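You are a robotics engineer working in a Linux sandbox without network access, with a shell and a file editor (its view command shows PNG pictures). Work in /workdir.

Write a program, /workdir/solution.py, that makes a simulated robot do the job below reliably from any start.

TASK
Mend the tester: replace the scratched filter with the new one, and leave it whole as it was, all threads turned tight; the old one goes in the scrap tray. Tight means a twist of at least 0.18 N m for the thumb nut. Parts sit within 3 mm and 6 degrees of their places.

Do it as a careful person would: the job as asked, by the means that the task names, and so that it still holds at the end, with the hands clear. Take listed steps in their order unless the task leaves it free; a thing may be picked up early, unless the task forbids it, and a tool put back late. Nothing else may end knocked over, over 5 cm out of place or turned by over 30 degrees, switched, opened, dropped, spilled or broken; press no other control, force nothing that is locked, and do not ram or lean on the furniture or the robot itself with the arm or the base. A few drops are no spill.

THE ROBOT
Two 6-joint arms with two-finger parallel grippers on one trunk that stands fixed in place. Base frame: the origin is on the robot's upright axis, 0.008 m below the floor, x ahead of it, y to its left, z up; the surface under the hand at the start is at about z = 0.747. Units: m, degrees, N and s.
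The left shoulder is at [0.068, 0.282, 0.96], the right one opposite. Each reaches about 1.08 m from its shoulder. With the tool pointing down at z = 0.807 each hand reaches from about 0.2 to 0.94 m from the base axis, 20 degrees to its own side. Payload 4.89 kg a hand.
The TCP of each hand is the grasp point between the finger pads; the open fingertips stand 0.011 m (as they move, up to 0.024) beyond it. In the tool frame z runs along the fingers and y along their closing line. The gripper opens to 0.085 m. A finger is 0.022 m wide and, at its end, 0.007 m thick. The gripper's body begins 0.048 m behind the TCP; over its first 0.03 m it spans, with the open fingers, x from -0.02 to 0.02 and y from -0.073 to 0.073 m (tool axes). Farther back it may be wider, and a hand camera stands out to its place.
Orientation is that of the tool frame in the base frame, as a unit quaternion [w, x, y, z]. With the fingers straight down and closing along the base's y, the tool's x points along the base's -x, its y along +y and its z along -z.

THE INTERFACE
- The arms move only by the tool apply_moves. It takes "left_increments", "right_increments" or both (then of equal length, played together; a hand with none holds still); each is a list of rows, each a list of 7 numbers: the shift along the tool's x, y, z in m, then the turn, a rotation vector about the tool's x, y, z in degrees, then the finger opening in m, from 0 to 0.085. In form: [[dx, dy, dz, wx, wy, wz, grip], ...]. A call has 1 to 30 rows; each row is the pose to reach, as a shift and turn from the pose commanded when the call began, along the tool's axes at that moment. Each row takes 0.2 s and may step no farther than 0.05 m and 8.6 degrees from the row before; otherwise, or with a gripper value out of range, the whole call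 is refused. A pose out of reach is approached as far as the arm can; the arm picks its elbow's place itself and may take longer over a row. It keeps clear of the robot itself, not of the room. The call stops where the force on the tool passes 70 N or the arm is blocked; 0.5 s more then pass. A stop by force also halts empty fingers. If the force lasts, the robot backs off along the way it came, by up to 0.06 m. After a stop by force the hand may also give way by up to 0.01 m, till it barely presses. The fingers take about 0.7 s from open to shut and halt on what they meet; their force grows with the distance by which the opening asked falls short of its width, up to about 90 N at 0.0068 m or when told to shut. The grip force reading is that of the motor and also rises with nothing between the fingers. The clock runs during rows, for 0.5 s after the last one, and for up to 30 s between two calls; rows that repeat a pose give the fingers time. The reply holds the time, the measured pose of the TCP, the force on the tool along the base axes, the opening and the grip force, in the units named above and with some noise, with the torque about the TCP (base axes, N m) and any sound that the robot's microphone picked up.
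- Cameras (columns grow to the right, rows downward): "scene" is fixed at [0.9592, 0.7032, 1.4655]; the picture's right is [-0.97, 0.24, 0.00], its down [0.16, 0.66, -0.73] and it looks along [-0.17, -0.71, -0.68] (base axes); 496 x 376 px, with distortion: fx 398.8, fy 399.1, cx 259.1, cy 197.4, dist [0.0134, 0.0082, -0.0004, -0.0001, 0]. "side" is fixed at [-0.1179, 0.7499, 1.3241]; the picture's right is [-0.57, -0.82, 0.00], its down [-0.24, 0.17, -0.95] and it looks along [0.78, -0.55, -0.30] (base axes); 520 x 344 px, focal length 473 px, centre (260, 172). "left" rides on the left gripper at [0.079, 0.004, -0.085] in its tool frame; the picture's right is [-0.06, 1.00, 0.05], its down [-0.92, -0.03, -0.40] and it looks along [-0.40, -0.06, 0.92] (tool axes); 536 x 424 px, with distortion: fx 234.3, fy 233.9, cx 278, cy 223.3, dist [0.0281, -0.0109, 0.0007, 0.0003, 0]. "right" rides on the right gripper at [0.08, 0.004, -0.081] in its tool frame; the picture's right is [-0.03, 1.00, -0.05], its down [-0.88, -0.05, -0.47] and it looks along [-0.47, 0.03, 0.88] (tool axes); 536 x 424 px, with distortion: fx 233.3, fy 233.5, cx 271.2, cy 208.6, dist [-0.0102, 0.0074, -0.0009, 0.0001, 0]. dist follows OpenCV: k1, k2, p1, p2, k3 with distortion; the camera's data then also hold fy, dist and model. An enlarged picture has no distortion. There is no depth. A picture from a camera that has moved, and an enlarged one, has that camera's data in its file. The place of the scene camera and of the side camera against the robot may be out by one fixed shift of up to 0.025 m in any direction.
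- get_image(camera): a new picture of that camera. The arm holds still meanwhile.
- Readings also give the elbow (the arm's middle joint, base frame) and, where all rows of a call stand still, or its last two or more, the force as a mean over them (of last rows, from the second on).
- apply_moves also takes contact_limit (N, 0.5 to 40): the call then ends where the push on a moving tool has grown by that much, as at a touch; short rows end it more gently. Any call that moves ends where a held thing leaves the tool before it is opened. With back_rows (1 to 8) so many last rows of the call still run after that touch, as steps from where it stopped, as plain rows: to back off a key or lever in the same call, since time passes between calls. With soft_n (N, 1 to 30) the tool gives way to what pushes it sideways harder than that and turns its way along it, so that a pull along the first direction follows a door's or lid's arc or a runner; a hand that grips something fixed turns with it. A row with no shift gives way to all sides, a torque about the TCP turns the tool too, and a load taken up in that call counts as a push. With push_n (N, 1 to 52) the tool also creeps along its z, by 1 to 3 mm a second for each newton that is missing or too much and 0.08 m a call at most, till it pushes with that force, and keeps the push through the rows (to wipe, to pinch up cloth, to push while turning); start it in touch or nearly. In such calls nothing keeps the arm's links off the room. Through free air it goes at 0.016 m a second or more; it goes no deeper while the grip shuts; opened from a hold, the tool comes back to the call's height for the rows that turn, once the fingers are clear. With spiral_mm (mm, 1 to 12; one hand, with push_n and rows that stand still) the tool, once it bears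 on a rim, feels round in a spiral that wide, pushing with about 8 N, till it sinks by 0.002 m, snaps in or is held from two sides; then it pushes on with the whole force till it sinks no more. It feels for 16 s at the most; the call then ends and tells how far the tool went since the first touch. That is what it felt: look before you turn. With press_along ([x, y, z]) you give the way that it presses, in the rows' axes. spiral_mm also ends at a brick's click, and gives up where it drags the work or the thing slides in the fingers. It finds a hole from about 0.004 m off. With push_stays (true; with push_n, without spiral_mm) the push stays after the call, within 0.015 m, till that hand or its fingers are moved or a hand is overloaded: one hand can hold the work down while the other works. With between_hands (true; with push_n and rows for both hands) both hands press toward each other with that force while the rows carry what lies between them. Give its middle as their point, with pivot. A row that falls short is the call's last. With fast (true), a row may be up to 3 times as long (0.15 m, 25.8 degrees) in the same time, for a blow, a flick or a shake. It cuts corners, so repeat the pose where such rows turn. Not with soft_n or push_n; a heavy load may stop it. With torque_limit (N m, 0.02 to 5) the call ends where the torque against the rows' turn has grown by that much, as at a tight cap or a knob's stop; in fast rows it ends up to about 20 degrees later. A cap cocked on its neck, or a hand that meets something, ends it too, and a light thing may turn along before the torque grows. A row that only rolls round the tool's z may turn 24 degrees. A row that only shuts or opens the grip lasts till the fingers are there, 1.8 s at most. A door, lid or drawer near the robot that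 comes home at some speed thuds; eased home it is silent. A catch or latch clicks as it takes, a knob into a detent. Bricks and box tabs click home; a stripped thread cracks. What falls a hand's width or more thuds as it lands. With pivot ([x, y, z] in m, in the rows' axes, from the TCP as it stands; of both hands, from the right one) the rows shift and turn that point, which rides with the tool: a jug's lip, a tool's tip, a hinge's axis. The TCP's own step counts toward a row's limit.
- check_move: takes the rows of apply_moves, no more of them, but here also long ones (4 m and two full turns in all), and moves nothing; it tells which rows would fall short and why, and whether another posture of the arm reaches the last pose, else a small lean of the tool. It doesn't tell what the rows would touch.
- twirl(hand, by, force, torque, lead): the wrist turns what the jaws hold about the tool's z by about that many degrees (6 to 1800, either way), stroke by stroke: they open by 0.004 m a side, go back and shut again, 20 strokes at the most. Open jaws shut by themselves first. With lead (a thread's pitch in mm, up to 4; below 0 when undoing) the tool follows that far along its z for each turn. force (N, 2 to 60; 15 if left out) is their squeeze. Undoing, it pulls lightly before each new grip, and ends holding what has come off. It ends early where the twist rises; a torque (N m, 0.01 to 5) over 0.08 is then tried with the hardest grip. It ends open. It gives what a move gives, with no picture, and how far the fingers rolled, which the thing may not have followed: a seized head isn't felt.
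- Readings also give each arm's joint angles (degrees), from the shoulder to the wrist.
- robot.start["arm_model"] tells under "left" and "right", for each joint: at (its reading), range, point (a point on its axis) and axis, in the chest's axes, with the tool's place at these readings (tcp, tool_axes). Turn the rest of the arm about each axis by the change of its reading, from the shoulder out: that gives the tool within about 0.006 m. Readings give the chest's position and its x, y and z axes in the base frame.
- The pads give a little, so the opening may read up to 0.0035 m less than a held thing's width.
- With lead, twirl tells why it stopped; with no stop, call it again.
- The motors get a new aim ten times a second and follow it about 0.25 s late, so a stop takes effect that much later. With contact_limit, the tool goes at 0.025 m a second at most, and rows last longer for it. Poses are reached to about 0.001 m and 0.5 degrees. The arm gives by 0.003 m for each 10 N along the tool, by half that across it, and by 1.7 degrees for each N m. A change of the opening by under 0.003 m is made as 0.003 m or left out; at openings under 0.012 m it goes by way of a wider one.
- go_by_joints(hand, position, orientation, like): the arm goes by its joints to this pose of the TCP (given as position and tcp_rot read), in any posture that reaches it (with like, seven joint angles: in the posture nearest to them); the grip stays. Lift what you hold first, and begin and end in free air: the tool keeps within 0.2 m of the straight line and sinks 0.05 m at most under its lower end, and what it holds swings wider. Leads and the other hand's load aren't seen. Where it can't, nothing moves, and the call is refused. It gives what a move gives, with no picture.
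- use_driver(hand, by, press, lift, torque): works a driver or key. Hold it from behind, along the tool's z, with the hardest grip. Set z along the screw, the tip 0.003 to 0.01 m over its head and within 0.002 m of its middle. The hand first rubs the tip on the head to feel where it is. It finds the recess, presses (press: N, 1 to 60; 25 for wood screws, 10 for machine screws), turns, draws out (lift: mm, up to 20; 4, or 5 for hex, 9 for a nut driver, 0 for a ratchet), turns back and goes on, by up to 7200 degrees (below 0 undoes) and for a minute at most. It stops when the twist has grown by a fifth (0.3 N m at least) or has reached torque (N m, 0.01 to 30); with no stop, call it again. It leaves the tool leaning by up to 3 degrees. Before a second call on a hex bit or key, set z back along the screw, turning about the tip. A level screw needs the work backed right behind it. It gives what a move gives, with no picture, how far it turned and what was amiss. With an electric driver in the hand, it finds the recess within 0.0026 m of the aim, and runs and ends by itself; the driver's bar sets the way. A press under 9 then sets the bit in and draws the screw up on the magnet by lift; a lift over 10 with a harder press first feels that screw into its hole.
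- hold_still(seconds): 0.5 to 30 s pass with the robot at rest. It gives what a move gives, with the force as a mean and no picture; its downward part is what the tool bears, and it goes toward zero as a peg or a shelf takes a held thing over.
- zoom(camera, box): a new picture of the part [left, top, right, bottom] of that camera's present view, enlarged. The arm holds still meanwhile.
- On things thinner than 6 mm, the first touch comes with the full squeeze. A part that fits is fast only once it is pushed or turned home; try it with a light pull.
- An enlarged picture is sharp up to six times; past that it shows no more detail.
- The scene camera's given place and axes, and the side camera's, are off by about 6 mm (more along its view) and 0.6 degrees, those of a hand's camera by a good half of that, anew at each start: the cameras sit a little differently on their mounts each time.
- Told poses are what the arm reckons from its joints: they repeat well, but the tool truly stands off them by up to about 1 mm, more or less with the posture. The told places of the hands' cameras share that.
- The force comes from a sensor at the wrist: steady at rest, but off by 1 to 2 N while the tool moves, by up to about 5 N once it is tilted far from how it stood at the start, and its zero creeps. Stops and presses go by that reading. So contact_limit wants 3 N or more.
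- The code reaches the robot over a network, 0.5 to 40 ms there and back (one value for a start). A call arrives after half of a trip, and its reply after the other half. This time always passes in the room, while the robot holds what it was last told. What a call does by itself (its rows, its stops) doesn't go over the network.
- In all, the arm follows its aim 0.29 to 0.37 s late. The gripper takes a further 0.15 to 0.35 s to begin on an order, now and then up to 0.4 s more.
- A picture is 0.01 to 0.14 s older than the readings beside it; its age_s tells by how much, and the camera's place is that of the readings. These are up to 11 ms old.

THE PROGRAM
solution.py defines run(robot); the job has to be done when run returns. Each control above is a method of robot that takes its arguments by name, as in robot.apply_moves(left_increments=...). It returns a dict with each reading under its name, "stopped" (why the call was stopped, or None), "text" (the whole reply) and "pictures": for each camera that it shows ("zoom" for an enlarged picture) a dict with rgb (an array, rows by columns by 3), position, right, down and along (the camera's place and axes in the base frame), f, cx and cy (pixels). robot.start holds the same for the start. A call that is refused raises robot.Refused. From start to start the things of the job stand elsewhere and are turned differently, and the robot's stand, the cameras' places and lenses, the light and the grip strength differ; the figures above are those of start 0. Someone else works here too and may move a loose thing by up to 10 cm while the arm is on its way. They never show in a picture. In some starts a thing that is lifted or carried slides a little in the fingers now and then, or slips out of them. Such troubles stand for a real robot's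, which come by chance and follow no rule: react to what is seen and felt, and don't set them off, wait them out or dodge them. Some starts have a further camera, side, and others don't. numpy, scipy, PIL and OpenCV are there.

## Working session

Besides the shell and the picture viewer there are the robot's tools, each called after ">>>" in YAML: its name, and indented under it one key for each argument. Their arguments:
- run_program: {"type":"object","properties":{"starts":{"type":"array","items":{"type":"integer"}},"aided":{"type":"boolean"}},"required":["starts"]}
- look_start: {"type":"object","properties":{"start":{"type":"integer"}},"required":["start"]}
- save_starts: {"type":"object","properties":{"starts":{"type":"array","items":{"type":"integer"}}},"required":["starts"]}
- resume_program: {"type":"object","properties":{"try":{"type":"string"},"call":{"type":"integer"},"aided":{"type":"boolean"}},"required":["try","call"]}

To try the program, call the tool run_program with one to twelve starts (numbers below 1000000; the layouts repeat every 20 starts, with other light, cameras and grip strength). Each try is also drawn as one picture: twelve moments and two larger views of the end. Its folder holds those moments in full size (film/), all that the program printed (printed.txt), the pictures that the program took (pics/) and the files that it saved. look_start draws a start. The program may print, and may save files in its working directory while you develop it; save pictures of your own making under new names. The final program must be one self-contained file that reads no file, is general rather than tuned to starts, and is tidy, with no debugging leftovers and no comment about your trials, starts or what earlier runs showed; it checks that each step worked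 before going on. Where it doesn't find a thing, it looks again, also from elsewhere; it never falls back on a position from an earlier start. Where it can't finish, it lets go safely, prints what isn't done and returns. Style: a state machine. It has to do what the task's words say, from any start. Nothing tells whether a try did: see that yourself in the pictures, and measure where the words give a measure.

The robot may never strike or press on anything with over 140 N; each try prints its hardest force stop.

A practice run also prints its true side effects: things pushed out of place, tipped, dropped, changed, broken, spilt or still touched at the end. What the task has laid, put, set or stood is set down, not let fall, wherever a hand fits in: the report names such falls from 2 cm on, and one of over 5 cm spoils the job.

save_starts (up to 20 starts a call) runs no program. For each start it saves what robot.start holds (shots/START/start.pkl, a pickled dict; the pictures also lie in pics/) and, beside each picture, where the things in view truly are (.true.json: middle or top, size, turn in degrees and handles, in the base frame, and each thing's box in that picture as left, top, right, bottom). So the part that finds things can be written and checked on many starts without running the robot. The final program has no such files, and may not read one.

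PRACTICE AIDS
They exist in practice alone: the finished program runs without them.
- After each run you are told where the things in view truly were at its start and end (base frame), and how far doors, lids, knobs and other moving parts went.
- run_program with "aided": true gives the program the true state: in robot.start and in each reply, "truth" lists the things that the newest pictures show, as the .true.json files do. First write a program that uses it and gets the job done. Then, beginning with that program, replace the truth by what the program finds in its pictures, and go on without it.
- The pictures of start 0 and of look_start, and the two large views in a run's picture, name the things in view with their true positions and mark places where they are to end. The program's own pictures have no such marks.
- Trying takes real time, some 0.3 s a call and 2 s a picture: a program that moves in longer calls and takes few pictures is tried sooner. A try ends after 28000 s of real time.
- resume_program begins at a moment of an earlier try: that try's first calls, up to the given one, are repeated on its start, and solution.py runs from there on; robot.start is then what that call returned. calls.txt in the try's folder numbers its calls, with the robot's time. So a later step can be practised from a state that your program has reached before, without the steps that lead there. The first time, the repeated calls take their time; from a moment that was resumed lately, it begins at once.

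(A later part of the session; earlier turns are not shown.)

```bash
cd /workdir && wc -l src/*.py && cat src/a_arm.py src/b_shapes.py
```

```text
  242 src/a_arm.py
  300 src/b_shapes.py
  281 src/c_vision.py
  125 src/d_hand.py
  236 src/e_bench.py
  151 src/f_plan.py
  517 src/g_job.py
 1852 total
"""Replace the scratched filter of the lens tester and put the tester together again."""
from contextlib import suppress
from dataclasses import dataclass, replace
from enum import Enum, auto
from functools import cached_property, lru_cache
from itertools import chain, islice, product

import cv2
import numpy as np
from scipy.spatial.transform import Rotation

MM = 0.001
UP = np.array([0.0, 0.0, 1.0])
FINGERS_DOWN = np.diag([-1.0, 1.0, -1.0])
FINGER_HALF_WIDTH = 11 * MM


# ---------------------------------------------------------------- geometry

def turn(vector):
    """Rotation matrix of a rotation vector in degrees."""
    return cv2.Rodrigues(np.radians(np.asarray(vector, float)))[0]


def turn_vector(matrix):
    return Rotation.from_matrix(matrix).as_rotvec(degrees=True)


def heading(degrees):
    return np.array([np.cos(np.radians(degrees)), np.sin(np.radians(degrees)), 0.0])


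def bearing(vector):
    return float(np.degrees(np.arctan2(vector[1], vector[0])))


def wrap(degrees, period=360.0):
    return (degrees + period / 2) % period - period / 2


def norm(vector):
    return float(np.linalg.norm(vector))


def unit(vectors):
    return vectors / np.maximum(np.linalg.norm(vectors, axis=-1, keepdims=True), 1e-12)


def swing(start, end):
    """The shortest rotation vector that takes one direction to another."""
    axis = np.cross(start, end)
    angle = np.degrees(np.arctan2(norm(axis), np.dot(start, end)))
    return (unit(axis) if norm(axis) > 1e-9 else heading(0)) * angle


class Pose:
    """A rigid placement: a position p and a rotation matrix R."""

    def __init__(self, p=(0, 0, 0), R=None):
        self.p = np.array(p, float)
        self.R = np.eye(3) if R is None else np.array(R, float)

    def __matmul__(self, other):
        return Pose(self.p + self.R @ other.p, self.R @ other.R)

    def __call__(self, points):
        return np.asarray(points, float) @ self.R.T + self.p

    def inverse(self):
        return Pose(-self.R.T @ self.p, self.R.T)

    def moved(self, shift):
        return Pose(self.p + shift, self.R)

    def raised(self, height):
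        return self.moved(UP * height)

    def at_height(self, z):
        return self.raised(z - self.p[2])

    @property
    def yaw(self):
        return bearing(self.R[:, 0])

    @property
    def tilt(self):
        return norm(swing(UP, self.R[:, 2]))


def level(position, yaw=0.0):
    return Pose(position, turn(UP * yaw))


def hand_axes(roll, lean=(0, 0, 0)):
    """Tool axes: fingers down, rolled about the vertical, then leant by a rotation vector."""
    return turn(lean) @ turn(UP * roll) @ FINGERS_DOWN


def fingertip(opening):
    """How far the fingertips stand beyond the TCP; they swing on an arc."""
    return float(np.sqrt(0.0575 ** 2 - (opening / 2 - 0.0057) ** 2) - 0.033)


# ---------------------------------------------------------------- the arms

class Trouble(Exception):
    """A step did not work; the state machine looks again and repeats it."""


class Link:
    """The robot, with its latest readings."""

    def __init__(self, robot):
        self.robot = robot
        self.readings = dict(robot.start)

    def call(self, control, **arguments):
        try:
            reply = getattr(self.robot, control)(**arguments)
        except self.robot.Refused as refusal:
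            raise Trouble(f"{control} was refused: {refusal}") from None
        self.readings.update(reply)
        return reply


class Arm:
    """One arm: what it can reach, and its moves."""

    OPEN = 0.085
    ROLL_LIMIT, LEAN_LIMIT = 168.0, 58.0

    def __init__(self, link, side):
        self.link, self.side = link, side
        self.sign = 1.0 if side == "left" else -1.0
        model = link.readings["arm_model"][side]
        points = np.array(model["point"])
        across = np.array(model["axis"][1])
        flat = points - np.outer(points @ across, across)
        self.shoulder = points[0] + link.readings["chest position"]
        self.length = norm(flat[3] - flat[1]) + norm(flat[4] - flat[3])
        self.wrist_link = norm(flat[6] - flat[5] - np.dot(flat[6] - flat[5], model["axis"][6]) * np.array(model["axis"][6]))
        self.side_offset = float((points[5] - points[0]) @ across)
        self.hand_length = abs(float((model["tcp"] - points[5]) @ model["axis"][6]))
        self.opening = self.OPEN
        self.aim = self.pose     # the commanded pose, from which rows are reckoned

    def reading(self, name):
        return self.link.readings[f"{self.side}_{name}"]

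    @property
    def pose(self):
        w, x, y, z = self.reading("tcp_rot")
        return Pose(self.reading("position"), Rotation.from_quat([x, y, z, w]).as_matrix())

    @property
    def width(self):
        return self.reading("width")

    @property
    def torque(self):
        return self.reading("ft_torque")[2]

    def arm_bearing(self, pose):
        """Direction of the arm's plane, and the wrist's distance and height in it."""
        wrist = pose.p - self.hand_length * pose.R[:, 2] - self.shoulder
        distance = np.sqrt(max(wrist[0] ** 2 + wrist[1] ** 2 - self.side_offset ** 2, 1e-6))
        return bearing(wrist) - np.degrees(np.arctan2(self.side_offset, distance)), distance, wrist[2]

    def slack(self, pose):
        """How much farther the arm could stretch at this pose; below zero it is out of reach."""
        direction, distance, height = self.arm_bearing(pose)
        outward = unit(np.array([-pose.R[2, 2], pose.R[:, 2] @ heading(direction)]))
        return self.length - norm(np.array([distance, height]) - self.wrist_link * outward)

    def posture(self, pose):
        """The pose's roll against the arm's plane, and its lean."""
        lean = swing(-UP, pose.R[:, 2])
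        roll = bearing((turn(-lean) @ pose.R @ FINGERS_DOWN)[:, 0])
        return wrap(roll - self.arm_bearing(pose)[0]), lean

    def reaches(self, pose, spare=3 * MM):
        roll, lean = self.posture(pose)
        return norm(lean) < self.LEAN_LIMIT and abs(roll) <= self.ROLL_LIMIT + 1 and self.slack(pose) > spare

    def sweep(self, sense):
        """How far the wrist can still roll clockwise (sense 1) or back (-1)."""
        return sense * self.ROLL_LIMIT + self.posture(self.aim)[0]

    def play(self, rows, **options):
        """Play rows of shift and turn; returns why the arm stopped short, or None."""
        rows = [[float(value) for value in row] + [float(self.opening)] for row in rows]
        stopped = self.link.call("apply_moves", **{f"{self.side}_increments": rows}, **options)["stopped"]
        self.aim = self.pose if stopped else self.aim @ Pose(rows[-1][:3], turn(rows[-1][3:6]))
        return stopped

    def within_reach(self, pose, spare=3 * MM):
        """The pose, drawn back toward the shoulder as far as it takes."""
        for _ in range(6):
            pose = pose.moved(-heading(self.arm_bearing(pose)[0]) * 1.1 * max(spare - self.slack(pose), 0.0))
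        return pose

    def line(self, start, goal, step, degrees=7.5):
        """Poses along a straight line that ease in and out and never pass the wrist's stops."""
        one, two = (np.r_[pose.p, self.posture(pose)[0] + self.arm_bearing(pose)[0], self.posture(pose)[1]]
                    for pose in (start, goal))
        rows = max(norm((two - one)[:3]) / step, norm((two - one)[3:]) / degrees)
        speed = np.ones(int(np.ceil(rows + 1.0)) if rows > 0.5 else 1)
        speed[[0, -1]] = 0.5
        points = one + np.outer(np.cumsum(speed) / speed.sum(), two - one)
        return [Pose(point[:3], hand_axes(point[3], point[4:])) for point in points]

    def move(self, goal, step=0.04, rest=0, **options):
        """Go straight to the pose; returns why the arm stopped short, or None."""
        path = self.line(self.aim, goal, step) + [goal] * rest
        for first in range(0, len(path), 30):
            steps = [self.aim.inverse() @ pose for pose in path[first:first + 30]]
            stopped = self.play([np.r_[s.p, turn_vector(s.R)] for s in steps], **options)
            if stopped:
                return stopped
        if norm(self.reading("contact_force")) < 3.0:
            error = self.aim.inverse() @ self.pose
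            share = 0.25 if norm(error.p) < 3 * MM else 1.0
            self.aim = self.aim @ Pose(share * error.p, turn(share * turn_vector(error.R)))
        return None

    def push(self, distance):
        """Shift along the tool's axis and come to rest; against something, each mm makes about 3 N."""
        return self.play([[0, 0, distance, 0, 0, 0]] * 2)

    def roll(self, degrees, pitch=0.0, step=23.5, **options):
        """Roll about the tool's axis (clockwise from behind), advancing along it by the pitch for each turn."""
        count = max(int(np.ceil(abs(degrees) / step)), 1)
        return self.play(np.outer(np.arange(1, count + 1) / count, [0, 0, pitch * degrees / 360, 0, 0, degrees]), **options)

    def grip(self, opening):
        self.opening = float(np.clip(opening, 0.0, self.OPEN))
        return self.play([np.zeros(6)])

    def feel(self, rows=3):
        """The mean force on the tool at rest."""
        self.play([np.zeros(6)] * rows)
        return np.array(self.reading("mean force"))


# ---------------------------------------------------------------- shapes

@dataclass
class Solid:
    """An upright box (half sizes a, b) or, without b, a cylinder of radius a; in mm."""
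    paint: str
    z0: float
    z1: float
    a: float
    b: float = None
    x: float = 0.0
    y: float = 0.0
    chamfer: float = 0.0

    def outline(self, spacing, fewest=28):
        """Points round the footprint and their outward normals."""
        if self.b is None:
            angles = np.linspace(0, 2 * np.pi, max(fewest, int(9 * self.a / spacing)), endpoint=False)
            normals = np.c_[np.cos(angles), np.sin(angles)]
            return normals * self.a + [self.x, self.y], normals
        points, normals = [], []
        for normal, length in (((1, 0), self.b), ((-1, 0), self.b), ((0, 1), self.a), ((0, -1), self.a)):
            count = max(2, int(2 * length / spacing))
            along = (2 * np.arange(count) + 1) / count - 1
            points.append((normal + np.outer(along, normal[::-1])) * [self.a, self.b])
            normals.append(np.tile(normal, (count, 1)))
        return np.vstack(points) + [self.x, self.y], np.vstack(normals).astype(float)

    @cached_property
    def hull(self):
        """Points all over the outside, to measure clearances with."""
        ring, _ = self.outline(max(9.0, self.a / 10) if self.b else 18.0, 16)
        if self.b:
            ring = np.vstack([ring, [(self.x + i * self.a, self.y + k * self.b) for i in (-1, 1) for k in (-1, 1)]])
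        return np.vstack([lifted(ring, z) for z in np.linspace(self.z0, self.z1, 2 + int((self.z1 - self.z0) / 20))])

    @cached_property
    def cores(self):
        """Plain solids that block the sight as this one does."""
        cut = self.chamfer
        return [replace(self, z0=self.z0 + cut, z1=self.z1 - cut), replace(self, a=self.a - 1.6 * cut)] if cut else [self]

    def beside(self, points):
        """Signed distance from the footprint."""
        x, y = points[..., 0] - self.x, points[..., 1] - self.y
        if self.b is None:
            return np.hypot(x, y) - self.a
        return corner_distance(np.abs(x) - self.a, np.abs(y) - self.b)

    def distance(self, points):
        return corner_distance(self.beside(points), np.maximum(self.z0 - points[..., 2], points[..., 2] - self.z1))

    def crossing(self, eye, rays, skin):
        """Where the rays enter and leave the solid, as shares of their length."""
        enter, leave = np.zeros(len(rays)), np.ones(len(rays))
        slabs = [(2, self.z0, self.z1)]
        if self.b is None:
            offset = eye[:2] - [self.x, self.y]
            square = np.maximum((rays[:, :2] ** 2).sum(1), 1e-9)
            middle = -(rays[:, :2] @ offset) / square
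            half = np.sqrt(np.maximum(middle ** 2 - (offset @ offset - (self.a - skin) ** 2) / square, 0))
            enter, leave = np.maximum(enter, middle - half), np.minimum(leave, middle + half)
        else:
            slabs += [(0, self.x - self.a, self.x + self.a), (1, self.y - self.b, self.y + self.b)]
        for axis, low, high in slabs:
            along = np.where(np.abs(rays[:, axis]) < 1e-9, 1e-9, rays[:, axis])
            one, two = (low + skin - eye[axis]) / along, (high - skin - eye[axis]) / along
            enter, leave = np.maximum(enter, np.minimum(one, two)), np.minimum(leave, np.maximum(one, two))
        return enter, leave


def corner_distance(one, two):
    return np.hypot(np.maximum(one, 0), np.maximum(two, 0)) + np.minimum(np.maximum(one, two), 0)


def lifted(points, z):
    return np.c_[points, np.full(len(points), float(z))]


class Shape:
    """Solids less holes, with points along its edges and on its faces."""

    def __init__(self, solids, holes=(), spacing=2.0, rough=0.15):
        self.solids, self.holes = list(solids), list(holes)
        self.spacing, self.rough = spacing, rough     # between its edge points; by which its true edges may be off
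        self.round = all(solid.b is None for solid in self.solids)
        self.height = max(solid.z1 for solid in self.solids)
        self.reversible = all(solid.z0 + solid.z1 == self.height for solid in self.solids)
        self.slop = (2.5 if self.round else 5) * MM                 # how coarsely it may be looked for,
        self.yaws = [0] if self.round else np.arange(-90, 90, 5)    # and in which turns

    def distance(self, points):
        return np.min([solid.distance(points) for solid in self.solids], axis=0)

    def contains(self, points):
        inside = self.distance(points) < 0
        for hole in self.holes:
            inside &= hole.distance(points) > 0
        return inside

    @cached_property
    def rims(self):
        """The level edges: points, tangents, and the way from each to the foot of its wall."""
        points, tangents, walls = [], [], []
        for solid in self.solids + self.holes:
            outline, normals = solid.outline(self.spacing)
            for z, inward in ((solid.z0, UP), (solid.z1, -UP)):
                ring, out = lifted(outline, z), lifted(normals, 0)
                filled = sum(self.contains(ring + 0.2 * (i * out + k * UP)).astype(int) for i in (-1, 1) for k in (-1, 1))
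                edge = filled % 2 == 1
                points.append(ring[edge] + inward * solid.chamfer)
                tangents.append(np.cross(UP, out)[edge])
                walls.append(np.tile(UP * (solid.z0 - z), (edge.sum(), 1)))
        return np.vstack(points), np.vstack(tangents), np.vstack(walls)

    def edges(self, eye):
        """Points and tangents: the rims, the upright edges, and the cylinders' outlines as the eye sees them."""
        rims, tangents, _ = self.rims
        points = [rims]
        for solid in self.solids:
            offset = eye[:2] - [solid.x, solid.y]
            if solid.b is not None:
                feet = [(i * solid.a, k * solid.b) for i in (-1, 1) for k in (-1, 1)]
            elif norm(offset) > 1.5 * solid.a:
                spread = np.degrees(np.arccos(solid.a / norm(offset)))
                feet = [heading(bearing(offset) + side * spread)[:2] * solid.a for side in (-1, 1)]
            else:
                continue
            heights = np.arange(solid.z0 + 1.5, solid.z1 - 1.4, self.spacing)
            points += [np.outer(heights, UP) + [solid.x + x, solid.y + y, 0] for x, y in feet]
        points = np.vstack(points)
        return points, np.vstack([tangents, np.tile(UP, (len(points) - len(rims), 1))])

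    @cached_property
    def faces(self):
        """Points on the faces, away from their edges, and the paint of each."""
        points, paints = [], []
        for solid in self.solids:
            outline, _ = solid.outline(3 * self.spacing, 4)
            middle = np.array([solid.x, solid.y])
            rings = [lifted(middle + (outline - middle) * share, z) for share in (0.3, 0.6, 0.9) for z in (solid.z0, solid.z1)]
            rings += [lifted(outline, z) for z in np.arange(solid.z0 + 3, solid.z1 - 2, 10)]
            found = np.vstack(rings)
            for hole in self.holes:
                found = found[(hole.beside(found) > 1.0) | (found[:, 2] < hole.z0) | (found[:, 2] > hole.z1)]
            points.append(found)
            paints += [solid.paint] * len(found)
        return np.vstack(points), np.array(paints)

    @cached_property
    def hull(self):
        return np.vstack([solid.hull for solid in self.solids])

    def hides(self, eye, points, skin):
        rays = points - eye
        hidden = np.zeros(len(points), bool)
        for core in (core for solid in self.solids for core in solid.cores):
            enter, leave = core.crossing(eye, rays, skin)
            hit = leave > enter
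            for hole in self.holes if hit.any() else ():
                hit &= np.maximum(*(hole.distance(eye + rays * t[:, None]) for t in (enter, leave))) > max(skin, 0)
            hidden |= hit
        return hidden


@dataclass(eq=False)
class Body:
    """A thing in the room: a shape, placed and scaled."""
    name: str
    shape: Shape
    pose: Pose
    scale: float = 1.0
    skin: float = 0.12     # how deep, in mm, a ray may graze it and still pass

    @property
    def mm(self):
        return self.scale * MM

    @property
    def middle(self):
        return self.place(UP * self.shape.height / 2)

    @property
    def hull(self):
        return self.place(self.shape.hull)

    @property
    def top(self):
        return self.hull[:, 2].max()

    @property
    def bottom(self):
        return self.hull[:, 2].min()

    def place(self, points):
        return self.pose(np.asarray(points, float) * self.mm)

    def local(self, points):
        return (points - self.pose.p) @ self.pose.R / self.mm

    def distance(self, points):
        return self.shape.distance(self.local(points)) * self.mm

    def at(self, pose):
        return replace(self, pose=pose)

    def turned(self, R):
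        """Turned about its middle."""
        return self.at(Pose(self.middle + R @ (self.pose.p - self.middle), R @ self.pose.R))

    def resting(self, spot, yaw=0.0, tilt=0.0):
        """Tipped over by so many degrees, with its middle above a spot on the ground."""
        body = self.at(level(spot)).turned(turn(UP * yaw) @ turn([0, tilt, 0]))
        return body.at(body.pose.raised(spot[2] - body.bottom))

    def offset(self, other):
        """How far it is shifted, and how far turned, against the other."""
        return norm(self.middle - other.middle), norm(turn_vector(self.pose.R.T @ other.pose.R))

    def reversed(self):
        return self.turned(turn(self.pose.R[:, 1] * 180))

    def twins(self):
        """The poses that cannot be told from its own, leaving out those that stand it on its head."""
        ends = [self, self.reversed()] if self.shape.reversible and self.pose.tilt > 60 else [self]
        return [end.pose @ level((0, 0, 0), yaw) for end in ends for yaw in (range(0, 360, 15) if self.shape.round else (0,))]

    def plain_pose(self):
        """Of the poses that look alike, the upright one with its y axis level; a tilt too small to measure is dropped."""
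        body = self.reversed() if self.shape.reversible and self.pose.tilt > 90 else self
        axis, tilt = body.pose.R[:, 2], body.pose.tilt
        if abs(wrap(tilt, 90)) < (3.5 if self.shape.round else 1.0):
            tilt -= wrap(tilt, 90)
        R = turn(UP * bearing(axis)) @ turn([0, tilt, 0])
        return body.turned(R @ body.pose.R.T if self.shape.round else turn(swing(axis, R[:, 2]))).pose


def gaps(mover, obstacles):
    """The distances from a body to each solid of the obstacles."""
    hull, found = mover.hull, []
    for obstacle in obstacles:
        points = obstacle.local(hull)
        for solid in obstacle.shape.solids:
            gap = solid.distance(points).min() * obstacle.mm
            if gap < 0.03 and solid.a < 100:
                gap = min(gap, mover.distance(obstacle.place(solid.hull)).min())
            found.append(gap)
    return np.array(found)


# The kit's proportions, in mm for studs 120 mm apart; its true size is measured at each start.
STUD, STUD_TOP, EYEPIECE_RIM = 60.0, 128.0, 22.7
BLOCK_TOP, POCKET_FLOOR, STAGE_SEAT, TUBE_SEAT, BRIDGE_SEAT, NUT_SEAT = 36.0, 32.3, 44.6, 52.7, 108.0, 116.0
BOARD_THICKNESS, RAIL_HEIGHT, TRAY_FLOOR = 11.0, 10.0, 4.0
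MAT_LENGTH, MAT_WIDTH, RAILS = 356.5, 126.5, (-187.0, -277.0)


def at_studs(solid):
    return [replace(solid, x=x) for x in (-STUD, STUD)]


BASE = Shape([Solid("white", 0, BLOCK_TOP, 80, 45), *at_studs(Solid("metal", BLOCK_TOP, STAGE_SEAT, 9)),
              *at_studs(Solid("metal", STAGE_SEAT, STUD_TOP, 4, chamfer=1))],
             [Solid("", POCKET_FLOOR, BLOCK_TOP, 26.5)], spacing=2.5)
NEW_FILTER, OLD_FILTER = (Shape([Solid("black", 0, 12, 26, chamfer=1), Solid(glass, 4, 8, 20.9)],
                                [Solid("", 8.1, 12, 21.1), Solid("", 0, 3.9, 21.1)]) for glass in ("black", "brass"))
STAGE = Shape([Solid("blue", 0, 8, 75, 28)], [Solid("", 0, 8, 21.2), *at_studs(Solid("", 0, 8, 5))], spacing=2.5)
TUBE = Shape([Solid("metal", 0, 55, 9)], [Solid("", 0, 55, 5)], spacing=1.5)
BRIDGE = Shape([Solid("black", 0, 8, 75, 28), Solid("metal", 8, 20, 25)],
               [Solid("", 0, 20, 20.4), *at_studs(Solid("", 0, 8, 5))], spacing=2.5)
NUT = Shape([Solid("brass", 4.8, 15, 13.5), Solid("brass", 0, 4.8, 8)], [Solid("", 0, 15, 4.2)], spacing=1.5)
TRAY = Shape([Solid("red", 0, TRAY_FLOOR, 48, 48),
              *(Solid("red", TRAY_FLOOR, 21, 1.5, 48, x=side) for side in (-46.5, 46.5)),
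              *(Solid("red", TRAY_FLOOR, 21, 45, 1.5, y=side) for side in (-46.5, 46.5))], spacing=4.0, rough=1.3)
MAT = Shape([Solid("green", -BOARD_THICKNESS, 0, MAT_LENGTH, MAT_WIDTH)], spacing=8.0, rough=1.0)
BOARD = Shape([*MAT.solids,
               *(Solid("white", 0, RAIL_HEIGHT, 5, 95, x=x, y=-4) for x in RAILS),
               *(Solid("white", 0, 15, 3.7, x=x, y=-81) for x in (-40, 40))], spacing=8.0, rough=1.0)
TABLE = Shape([Solid("", -30, -BOARD_THICKNESS, 900, 900)])
LEAFLET = Shape([Solid("", 0, 320, MAT_LENGTH, 20, y=20)])


@lru_cache(maxsize=None)
def hand_shape(opening, camera=True):
    """The gripper with its camera and wrist in the tool's frame, for an opening in mm."""
    tip, half = fingertip(opening * MM) / MM, opening / 2

    def pair(z0, z1, a, inner, outer):
        return [Solid("", z0, z1, a, (outer - inner) / 2, y=side * (outer + inner) / 2) for side in (-1, 1)]

    return Shape([*pair(tip - 38, tip, 11, half, half + 7.5),
                  *pair(tip - 38, tip - 5, 8, half + 7.5, half + 15),
                  *pair(tip - 60, tip - 36, 19.5, half - 6, half + 32),
                  Solid("", -95, -58, 19.5, max(63.0, half + 31)),
                  *pair(-58, tip - 60, 19.5, max(half - 22, 4), max(56.0, half + 32)),
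                  Solid("", -290, -86, 42),
                  Solid("", -165, -100, 14, 24, x=-52),
                  *[Solid("", -130, -86, 34, 24, x=74)] * camera])
```

```bash
cd /workdir && cat src/c_vision.py src/d_hand.py
```

```text
# ---------------------------------------------------------------- seeing

def ramp(values, low, high):
    return np.clip((values - low) / (high - low), 0, 1)


class View:
    """A picture without distortion, its camera, its edges and its paints."""

    BINS = 12

    def __init__(self, picture, mount=None, near=()):
        self.picture = picture
        self.near = list(near)     # the hand, where it was for this picture
        self.told = Pose(picture["position"], Rotation.from_matrix(
            np.column_stack([picture[axis] for axis in ("right", "down", "along")])).as_matrix())
        self.camera = self.told @ (mount or Pose())
        self.f = float(picture["f"])
        self.centre = np.array([picture["cx"], picture["cy"]]) - 0.5
        rgb = np.ascontiguousarray(picture["rgb"]).astype(np.float32)
        if "dist" in picture:
            ideal = np.array([[self.f, 0, self.centre[0]], [0, self.f, self.centre[1]], [0, 0, 1]])
            real = ideal.copy()
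            real[1, 1] = picture["fy"]
            maps = cv2.initUndistortRectifyMap(real, np.array(picture["dist"], float), None, ideal,
                                               rgb.shape[1::-1], cv2.CV_32FC1)
            rgb = cv2.remap(rgb, *maps, cv2.INTER_LINEAR, borderMode=cv2.BORDER_REPLICATE)
        self.rgb = rgb
        self.size = np.array(rgb.shape[1::-1])
        smooth = cv2.GaussianBlur(np.log(rgb + 25), (0, 0), 0.9)
        self.slopes = [cv2.Sobel(smooth, cv2.CV_32F, *order, scale=1 / 8) for order in ((1, 0), (0, 1))]
        self.widened = {}
        self.faint = max(2.6 * float(np.median(np.linalg.norm(self.slopes[0], axis=2))), 0.012)

    def project(self, points, camera=None):
        camera = camera or self.camera
        seen = (points - camera.p) @ camera.R
        return self.f * seen[..., :2] / np.maximum(seen[..., 2:], 0.01) + self.centre

    def frames(self, pixels, margin=3):
        return np.all((pixels > margin) & (pixels < self.size - 1 - margin), axis=-1)

    def pixels_per_metre(self, point):
        return self.f / max((point - self.camera.p) @ self.camera.R[:, 2], 0.03)

    def shows(self, points, body, others):
        """Which points of the body are in the picture and not hidden."""
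        shown = self.frames(self.project(points))
        for other, skin in [(body, 0.12), *((other, other.skin) for other in others)]:
            if other is not None and shown.any():
                shown[shown] = ~other.shape.hides(other.local(self.camera.p), other.local(points[shown]), skin)
        return shown

    def edges_of(self, body, others):
        """The body's edges that this view can show: points and tangents in the body's frame."""
        rims, _, walls = body.shape.rims
        points, tangents = body.shape.edges(body.local(self.camera.p))
        shown = self.shows(body.place(points), body, others)
        feet = body.place(rims + walls)
        wall = np.linalg.norm(self.project(feet) - self.project(body.place(rims)), axis=1)
        shown[:len(rims)] &= ~((wall > 0.01) & (wall < 4) & self.shows(feet, body, []))
        return points[shown], tangents[shown]

    def without(self, bodies):
        """This view, less the edges that the bodies account for."""
        rest = View(self.picture, self.told.inverse() @ self.camera, self.near)
        kept = np.ones(self.rgb.shape[:2], np.uint8)
        for body in bodies:
            points, tangents = self.edges_of(body, [other for other in bodies if other is not body])
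            ends = [self.project(body.place(points + side * body.shape.spacing * tangents)) for side in (-0.5, 0.5)]
            thickness = 2 + (1 + body.shape.rough) * MM * self.pixels_per_metre(body.middle)
            cv2.polylines(kept, list(np.rint(np.stack(ends, 1)).astype(np.int32)), False, 0, int(round(thickness)))
        rest.slopes = [slope * kept[..., None] for slope in rest.slopes]
        return rest

    def normals(self, points, tangents):
        along = unit(self.project(points + tangents * 0.1 * MM) - self.project(points))
        return along[..., ::-1] * [-1, 1]

    def crossings(self, pixels, normals, reach):
        """Edges met along each normal: their offsets, and their weights (zero where there is none)."""
        steps = np.arange(-reach - 1, reach + 2)
        at = (pixels[:, None] + normals[:, None] * steps[:, None]).astype(np.float32)
        du, dv = (cv2.remap(slope, at[..., 0], at[..., 1], cv2.INTER_LINEAR) for slope in self.slopes)
        nu, nv = normals[:, 0, None, None], normals[:, 1, None, None]
        across, along = np.linalg.norm(du * nu + dv * nv, axis=2), np.linalg.norm(du * nv - dv * nu, axis=2)
        before, here, after = across[:, :-2], across[:, 1:-1], across[:, 2:]
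        peak = (here > before) & (here >= after) & (here > self.faint) & (here > 1.7 * along[:, 1:-1])
        offsets = steps[1:-1] + np.clip(0.5 * (before - after) / np.minimum(before - 2 * here + after, -1e-9), -0.5, 0.5)
        return offsets, peak * here / (here + 3 * self.faint)

    @cached_property
    def edge_maps(self):
        """Edge strength from 0 to 1, for each direction of the normal."""
        du, dv = self.slopes
        uu, uv, vv = (du * du).sum(2), (du * dv).sum(2), (dv * dv).sum(2)
        strength = np.maximum(np.sqrt(np.hypot(uu - vv, 2 * uv)) - self.faint, 0)
        strength *= (strength / np.maximum(cv2.dilate(strength, np.ones((3, 3))), 1e-6)) ** 6
        angle = 0.5 * np.arctan2(2 * uv, uu - vv)
        return [(strength / (strength + 2 * self.faint) * np.cos(angle - np.pi * k / self.BINS) ** 16).astype(np.float32)
                for k in range(self.BINS)]

    def near_edges(self, slop):
        """The edge maps, widened so that they forgive a miss of so many pixels."""
        slop = int(np.clip(round(slop), 1, 20))
        if slop not in self.widened:
            brush = cv2.getStructuringElement(cv2.MORPH_ELLIPSE, (2 * slop + 1,) * 2)
            self.widened[slop] = np.array([cv2.GaussianBlur(cv2.dilate(edges, brush), (0, 0), slop / 2)
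                                           for edges in self.edge_maps], np.float16)
        return self.widened[slop]

    @cached_property
    def paints(self):
        """For each paint, how much each pixel looks like it, from 0 to 1."""
        red, green, blue = np.moveaxis(np.log(cv2.GaussianBlur(self.rgb, (0, 0), 1.2) + 8), 2, 0)
        warm, cool = red - green, blue - green
        light = (red + green + blue) / 3
        light = light - np.percentile(light, 75)
        grey = ramp(np.abs(warm), 0.32, 0.2) * ramp(np.abs(cool + 0.05), 0.5, 0.3)
        glint = 0.8 * ramp(np.exp(np.minimum(red, green)), 230, 250)
        return {"green": ramp(warm, 0.02, -0.12) * ramp(cool, -0.02, -0.12),
                "blue": ramp(blue - red, 0.2, 0.4) * ramp(cool, 0.0, 0.12),
                "red": ramp(warm, 0.42, 0.65),
                "brass": np.maximum(ramp(cool, -0.2, -0.5) * ramp(warm, -0.2, -0.05) * ramp(warm, 0.75, 0.55), glint),
                "black": ramp(light, -0.1, -0.6) * ramp(np.abs(warm), 0.5, 0.3),
                "white": grey * ramp(light, -0.8, -0.2),
                "metal": 0.6 + 0.4 * grey}

    def lookup(self, image, pixels, *layer):
        u, v = np.moveaxis(np.clip(np.rint(pixels), 0, self.size - 1).astype(int), -1, 0)
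        return image[(*layer, v, u)] * self.frames(pixels, 0)


@dataclass
class Match:
    """How well a body fits the pictures."""
    body: Body
    edges: float = 0.0     # share of its visible edges that the pictures show
    paint: float = 0.0     # share of its visible faces that have the right colour
    seen: float = 0.0      # share of its edges that nothing else hides

    @property
    def score(self):
        return self.edges * (0.5 + 0.5 * self.paint) * min(1.0, 0.4 + self.seen)

    @property
    def good(self):
        return self.edges > 0.42 and self.paint > max(0.3, 1 - self.edges) and self.seen > 0.2


def judge(body, views, others):
    hits, colours, free = [], [], 0
    for view in views:
        blocking = others + view.near
        points, tangents = view.edges_of(body, blocking)
        rims = body.shape.rims[0]
        free = max(free, len(points) / max((~body.shape.hides(body.local(view.camera.p), rims, 0.12)).sum(), 1))
        if len(points):
            world = body.place(points)
            offsets, weights = view.crossings(view.project(world), view.normals(world, tangents @ body.pose.R.T), 3)
            within = 0.8 + body.shape.rough * MM * view.pixels_per_metre(body.middle)
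            hits.append(((weights > 0) & (np.abs(offsets) < within)).any(1))
        faces, paints = body.shape.faces
        shown = view.shows(body.place(faces), body, blocking)
        colours += [view.lookup(view.paints[paint], view.project(body.place(faces[shown & (paints == paint)])))
                    for paint in set(paints[shown])]
    if not hits or not colours:
        return Match(body)
    return Match(body, float(np.concatenate(hits).mean()), float(np.concatenate(colours).mean()), min(float(free), 1.0))


def fit(build, spread, views, others, capture=1.5 * MM):
    """Fit a model to the edges in the pictures.

    build(x) gives the bodies and a correction of the cameras for the parameters x, which are
    expected within spread of zero. Returns the best x.
    """
    axes = np.diag(spread)[np.flatnonzero(spread)]
    x = np.zeros(len(axes))
    for width in (capture, capture / 2, capture / 4, 0.0, 0.0):
        bodies, mount = build(x @ axes)
        nudged = [build(x @ axes + 1e-3 * axis) for axis in axes]
        rows = []
        for view in views:
            for i, body in enumerate(bodies):
                points, tangents = view.edges_of(body, bodies[:i] + bodies[i + 1:] + others + view.near)
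                if not len(points):
                    continue
                pixels = view.project(body.place(points), view.camera @ mount)
                normals = view.normals(body.place(points), tangents @ body.pose.R.T)
                sigma = max(max(width, body.shape.rough * MM) * view.pixels_per_metre(body.middle), 0.9)
                slope = [((view.project(b[i].place(points), view.camera @ m) - pixels) * normals).sum(1) for b, m in nudged]
                rows.append((np.array(slope).T * 1e3, *view.crossings(pixels, normals, int(3 * sigma) + 2), sigma))
        step = np.zeros(len(x))
        for _ in range(6):
            normal, pull = np.eye(len(x)), -x
            for slope, offsets, weights, sigma in rows:
                odds = weights * np.exp(-0.5 * ((offsets - (slope @ step)[:, None]) / sigma) ** 2)
                total = odds.sum(1)
                aim = (odds * offsets).sum(1) / np.maximum(total, 1e-12)
                weight = total / (total + 0.3) / (2 * sigma) ** 2
                normal = normal + slope.T @ (slope * weight[:, None])
                pull = pull + slope.T @ (aim * weight)
            step = np.linalg.solve(normal, pull)
        x = x + step
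    return x @ axes


def nudge(body, x):
    """The body shifted by x[:3] and turned about its middle by x[3:6]."""
    return body.at(body.pose.moved(x[:3])).turned(turn(x[3:6]))


def refine(body, views, others, spread, capture=1.5 * MM):
    x = fit(lambda x: ([nudge(body, x)], Pose()), spread, views, others, capture)
    return judge(nudge(body, x), views, others)


def samples(bodies, eye, count):
    """Some of what the eye sees of the bodies: points on edges, their tangents, points on faces, their paints."""
    def seen(points):
        return ~np.any([body.shape.hides(body.local(eye), body.local(points), body.skin) for body in bodies], axis=0)

    def thinned(most, points, values):
        points, values = np.concatenate(points), np.concatenate(values)
        picks = np.flatnonzero(seen(points))
        picks = picks[np.linspace(0, len(picks) - 1, min(most, len(picks))).astype(int)]
        return points[picks], values[picks]

    edges, faces = [], []
    for body in bodies:
        points, tangents = body.shape.edges(body.local(eye))
        edges.append((body.place(points), tangents @ body.pose.R.T))
        faces.append((body.place(body.shape.faces[0]), body.shape.faces[1]))
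    return *thinned(count, *zip(*edges)), *thinned(count // 4, *zip(*faces))


def rate(bodies, views, shifts, yaws, slop, keep=4, count=100):
    """The likeliest placements of the bodies, shifted and turned as one: their scores and motions.

    Turned bodies are judged by what is seen of them from straight above.
    """
    origin = bodies[0].pose.p
    turns = np.array([turn(UP * yaw) for yaw in yaws])
    shift_of, turn_of = (grid.ravel() for grid in np.meshgrid(np.arange(len(shifts)), np.arange(len(yaws))))

    def placed(points, chosen):
        return ((points - origin) @ turns.transpose(0, 2, 1))[turn_of[chosen]] + (origin + shifts[shift_of[chosen]])[:, None]

    sampled = [(view, *samples(bodies, view.camera.p if len(yaws) == 1 else origin + 5 * UP, count)) for view in views]
    colour = np.zeros(len(shift_of))
    for chunk in np.array_split(np.arange(len(colour)), 1 + len(colour) // 20000):
        for view, _, _, faces, paints in sampled:
            for paint in set(paints):
                pixels = view.project(placed(faces[paints == paint], chunk))
                colour[chunk] += view.lookup(view.paints[paint], pixels).sum(1) / len(paints)
    chosen = np.argsort(-colour)[:30000]
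    score = 0.5 * colour[chosen]
    for view, edges, tangents, _, _ in sampled:
        maps = view.near_edges(slop * view.pixels_per_metre(origin + shifts.mean(0)))
        for chunk in np.array_split(np.arange(len(chosen)), 1 + len(chosen) // 4000):
            pixels = view.project(placed(edges, chosen[chunk]))
            along = view.project(placed(edges + tangents * MM, chosen[chunk])) - pixels
            layer = np.rint(np.arctan2(along[..., 0], -along[..., 1]) / np.pi * View.BINS).astype(int) % View.BINS
            score[chunk] += view.lookup(maps, pixels, layer).mean(1)
    found = []
    while len(found) < keep and score.max() > 0:
        best = chosen[np.argmax(score)]
        R = turns[turn_of[best]]
        found.append((score.max(), Pose(origin + shifts[shift_of[best]] - R @ origin, R)))
        close = np.linalg.norm(shifts[shift_of[chosen]] - shifts[shift_of[best]], axis=1) < 5 * slop
        score[close & (np.abs(wrap(np.array(yaws)[turn_of[chosen]] - yaws[turn_of[best]])) < 15)] = 0
    return found


def disc(radius, step):
    """A grid of level shifts within a radius."""
    ticks = np.arange(-int(radius / step), int(radius / step) + 1) * step
    return np.array([(x, y, 0) for x in ticks for y in ticks if np.hypot(x, y) <= radius])


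# ---------------------------------------------------------------- the hands

GAP = 4 * MM                                    # between an open finger and the part
LIGHT, FIRM, HARD = 4 * MM, 5.5 * MM, 9 * MM    # by which the opening asked falls short of the part's width
TOUCH = 3.0                                     # N


class Hand(Arm):
    """An arm with its camera and the part that it holds."""

    def __init__(self, link, side):
        super().__init__(link, side)
        self.mount, self.calibrated = Pose(), False     # how the camera truly sits, against its told place
        self.load, self.hold = None, None               # the held part, and its pose in the tool's frame
        self.unloaded = 0.0                             # the upward force that the sensor reads with nothing held
        self.first_view = self.view(link.readings["pictures"][side])
        self.bracket = self.pose.inverse() @ self.first_view.told
        self.home = Pose([0.40, self.sign * 0.39, 1.08], FINGERS_DOWN)

    def view(self, picture):
        return View(picture, self.mount, [Body("hand", hand_shape(round(self.width / MM), False), self.pose, skin=-2)])

    def look(self, *bodies):
        """A new picture: the part of the view that frames the bodies or, without any, the whole view."""
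        if self.load:
            self.load.pose = self.pose @ self.hold
        if bodies:
            size, points = self.first_view.size, np.vstack([body.hull for body in bodies])
            pixels = np.clip(self.first_view.project(points, self.pose @ self.bracket @ self.mount), 0, size)
            low, high = pixels.min(0) - 14, pixels.max(0) + 14
            share = max(((high - low) / size).max(), 0.2)
            if share < 0.85:
                corner = np.clip((low + high - size * share) / 2, 0, size * (1 - share))
                box = [int(edge) for edge in np.r_[corner, corner + size * share]]
                return self.view(self.link.call("zoom", camera=self.side, box=box)["pictures"]["zoom"])
        return self.view(self.link.call("get_image", camera=self.side)["pictures"][self.side])

    def bodies(self, pose):
        """The hand and its load as they would stand at this pose."""
        hand = Body("hand", hand_shape(round(self.width / MM)), pose)
        return [hand, self.load.at(pose @ self.hold)] if self.load else [hand]

    def above(self, pose, z):
        """The pose, shifted so that the lowest point of the hand and its load lies at the level z."""
        return pose.raised(z - min(body.bottom for body in self.bodies(pose)))

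    def grips(self, part):
        return max(part.width - 4 * MM, self.opening + 1 * MM) < self.width < part.width + 2 * MM

    def clasp(self, part, squeeze):
        self.grip(part.width - squeeze)
        if not self.grips(part):
            raise Trouble(f"the {part.name} is not between the fingers")

    def unclasp(self, part):
        self.grip(part.width + 2 * GAP)

    def regrip(self, degrees, squeeze):
        """Open, roll round the load, and take it again."""
        self.unclasp(self.load)
        self.roll(degrees)
        self.clasp(self.load, squeeze)

    def burden(self):
        """How hard the load pulls the hand down."""
        return self.unloaded - self.feel()[2]

    def held_back(self):
        """Whether the load stays fast under a light pull."""
        self.push(-1.8 * MM)
        fast = self.burden() > 2.0
        if fast:
            self.push(1.8 * MM)
        return fast

    def lower(self, goal, step=1 * MM):
        """Feel the way to the pose; returns whether something was touched."""
        stopped = self.move(goal, step, contact_limit=TOUCH if step < 2 * MM else 1.6 * TOUCH)
        if self.load and not self.grips(self.load):
            raise Trouble(f"the {self.load.name} slipped out")
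        return bool(stopped)

    def sink(self, pose, stages):
        """Go down over the pose till something is touched; each stage is a level and the step with which to reach it."""
        for z, step in stages:
            if z < self.pose.p[2] and self.lower(pose.at_height(z), step):
                break

    def wiggle(self, reach):
        """Press the load down lightly while circling and twisting it, so that it slips off the edge that it caught on."""
        steps = np.arange(1, 31)
        swell = np.sin(np.pi * steps / 30)[:, None]
        shifts = reach * swell * [heading(48 * step) for step in steps]
        twists = 0.9 * swell * np.outer(np.sin(0.57 * steps), UP) * (not self.load.shape.round)
        R = self.aim.R
        self.play(np.c_[shifts @ R, twists @ R], push_n=TOUCH, press_along=(-UP @ R).tolist())
        self.aim = self.aim.at_height(self.pose.p[2])

    def load_has_slid(self):
        """Look whether the load has slid along the pads or turned on them; if so, take on the new hold."""
        part, tool = self.load, self.pose
        expected = part.at(tool @ self.hold)
        views = [self.look(expected, part.at(expected.pose.moved(8 * MM * tool.R[:, 2])))]

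        def fitted(x, z, pitch):
            def build(more):
                slide = more + [x * MM, 0, z * MM, 0, pitch, 0]
                return [nudge(expected, np.r_[tool.R @ slide[:3], tool.R @ slide[3:]])], Pose()

            spread = [1 * MM, 0.2 * MM, 2 * MM, 0, 2, 0]
            return judge(build(fit(build, spread, views, [], 1.2 * MM))[0][0], views, [])

        match = fitted(0, 0, 0)
        if match.edges < 0.7:
            rivals = [fitted(*slide) for slide in product((-3, 0, 3), (-3, 0, 3, 6, 9), (-7, 0, 7))]
            rival = max(rivals, key=lambda rival: rival.edges - 10 * norm(rival.body.middle - expected.middle))
            match = rival if rival.edges > match.edges + 0.15 else match
        shift, angle = match.body.offset(expected)
        note("hold", part.name, ((match.body.middle - expected.middle) @ tool.R * 1e3).round(1), round(angle, 1), round(match.edges, 2))
        slid = match.edges > 0.5 and (shift > 2.5 * MM or angle > 2.0)
        if slid:
            self.hold = tool.inverse() @ match.body.pose
        return slid
```

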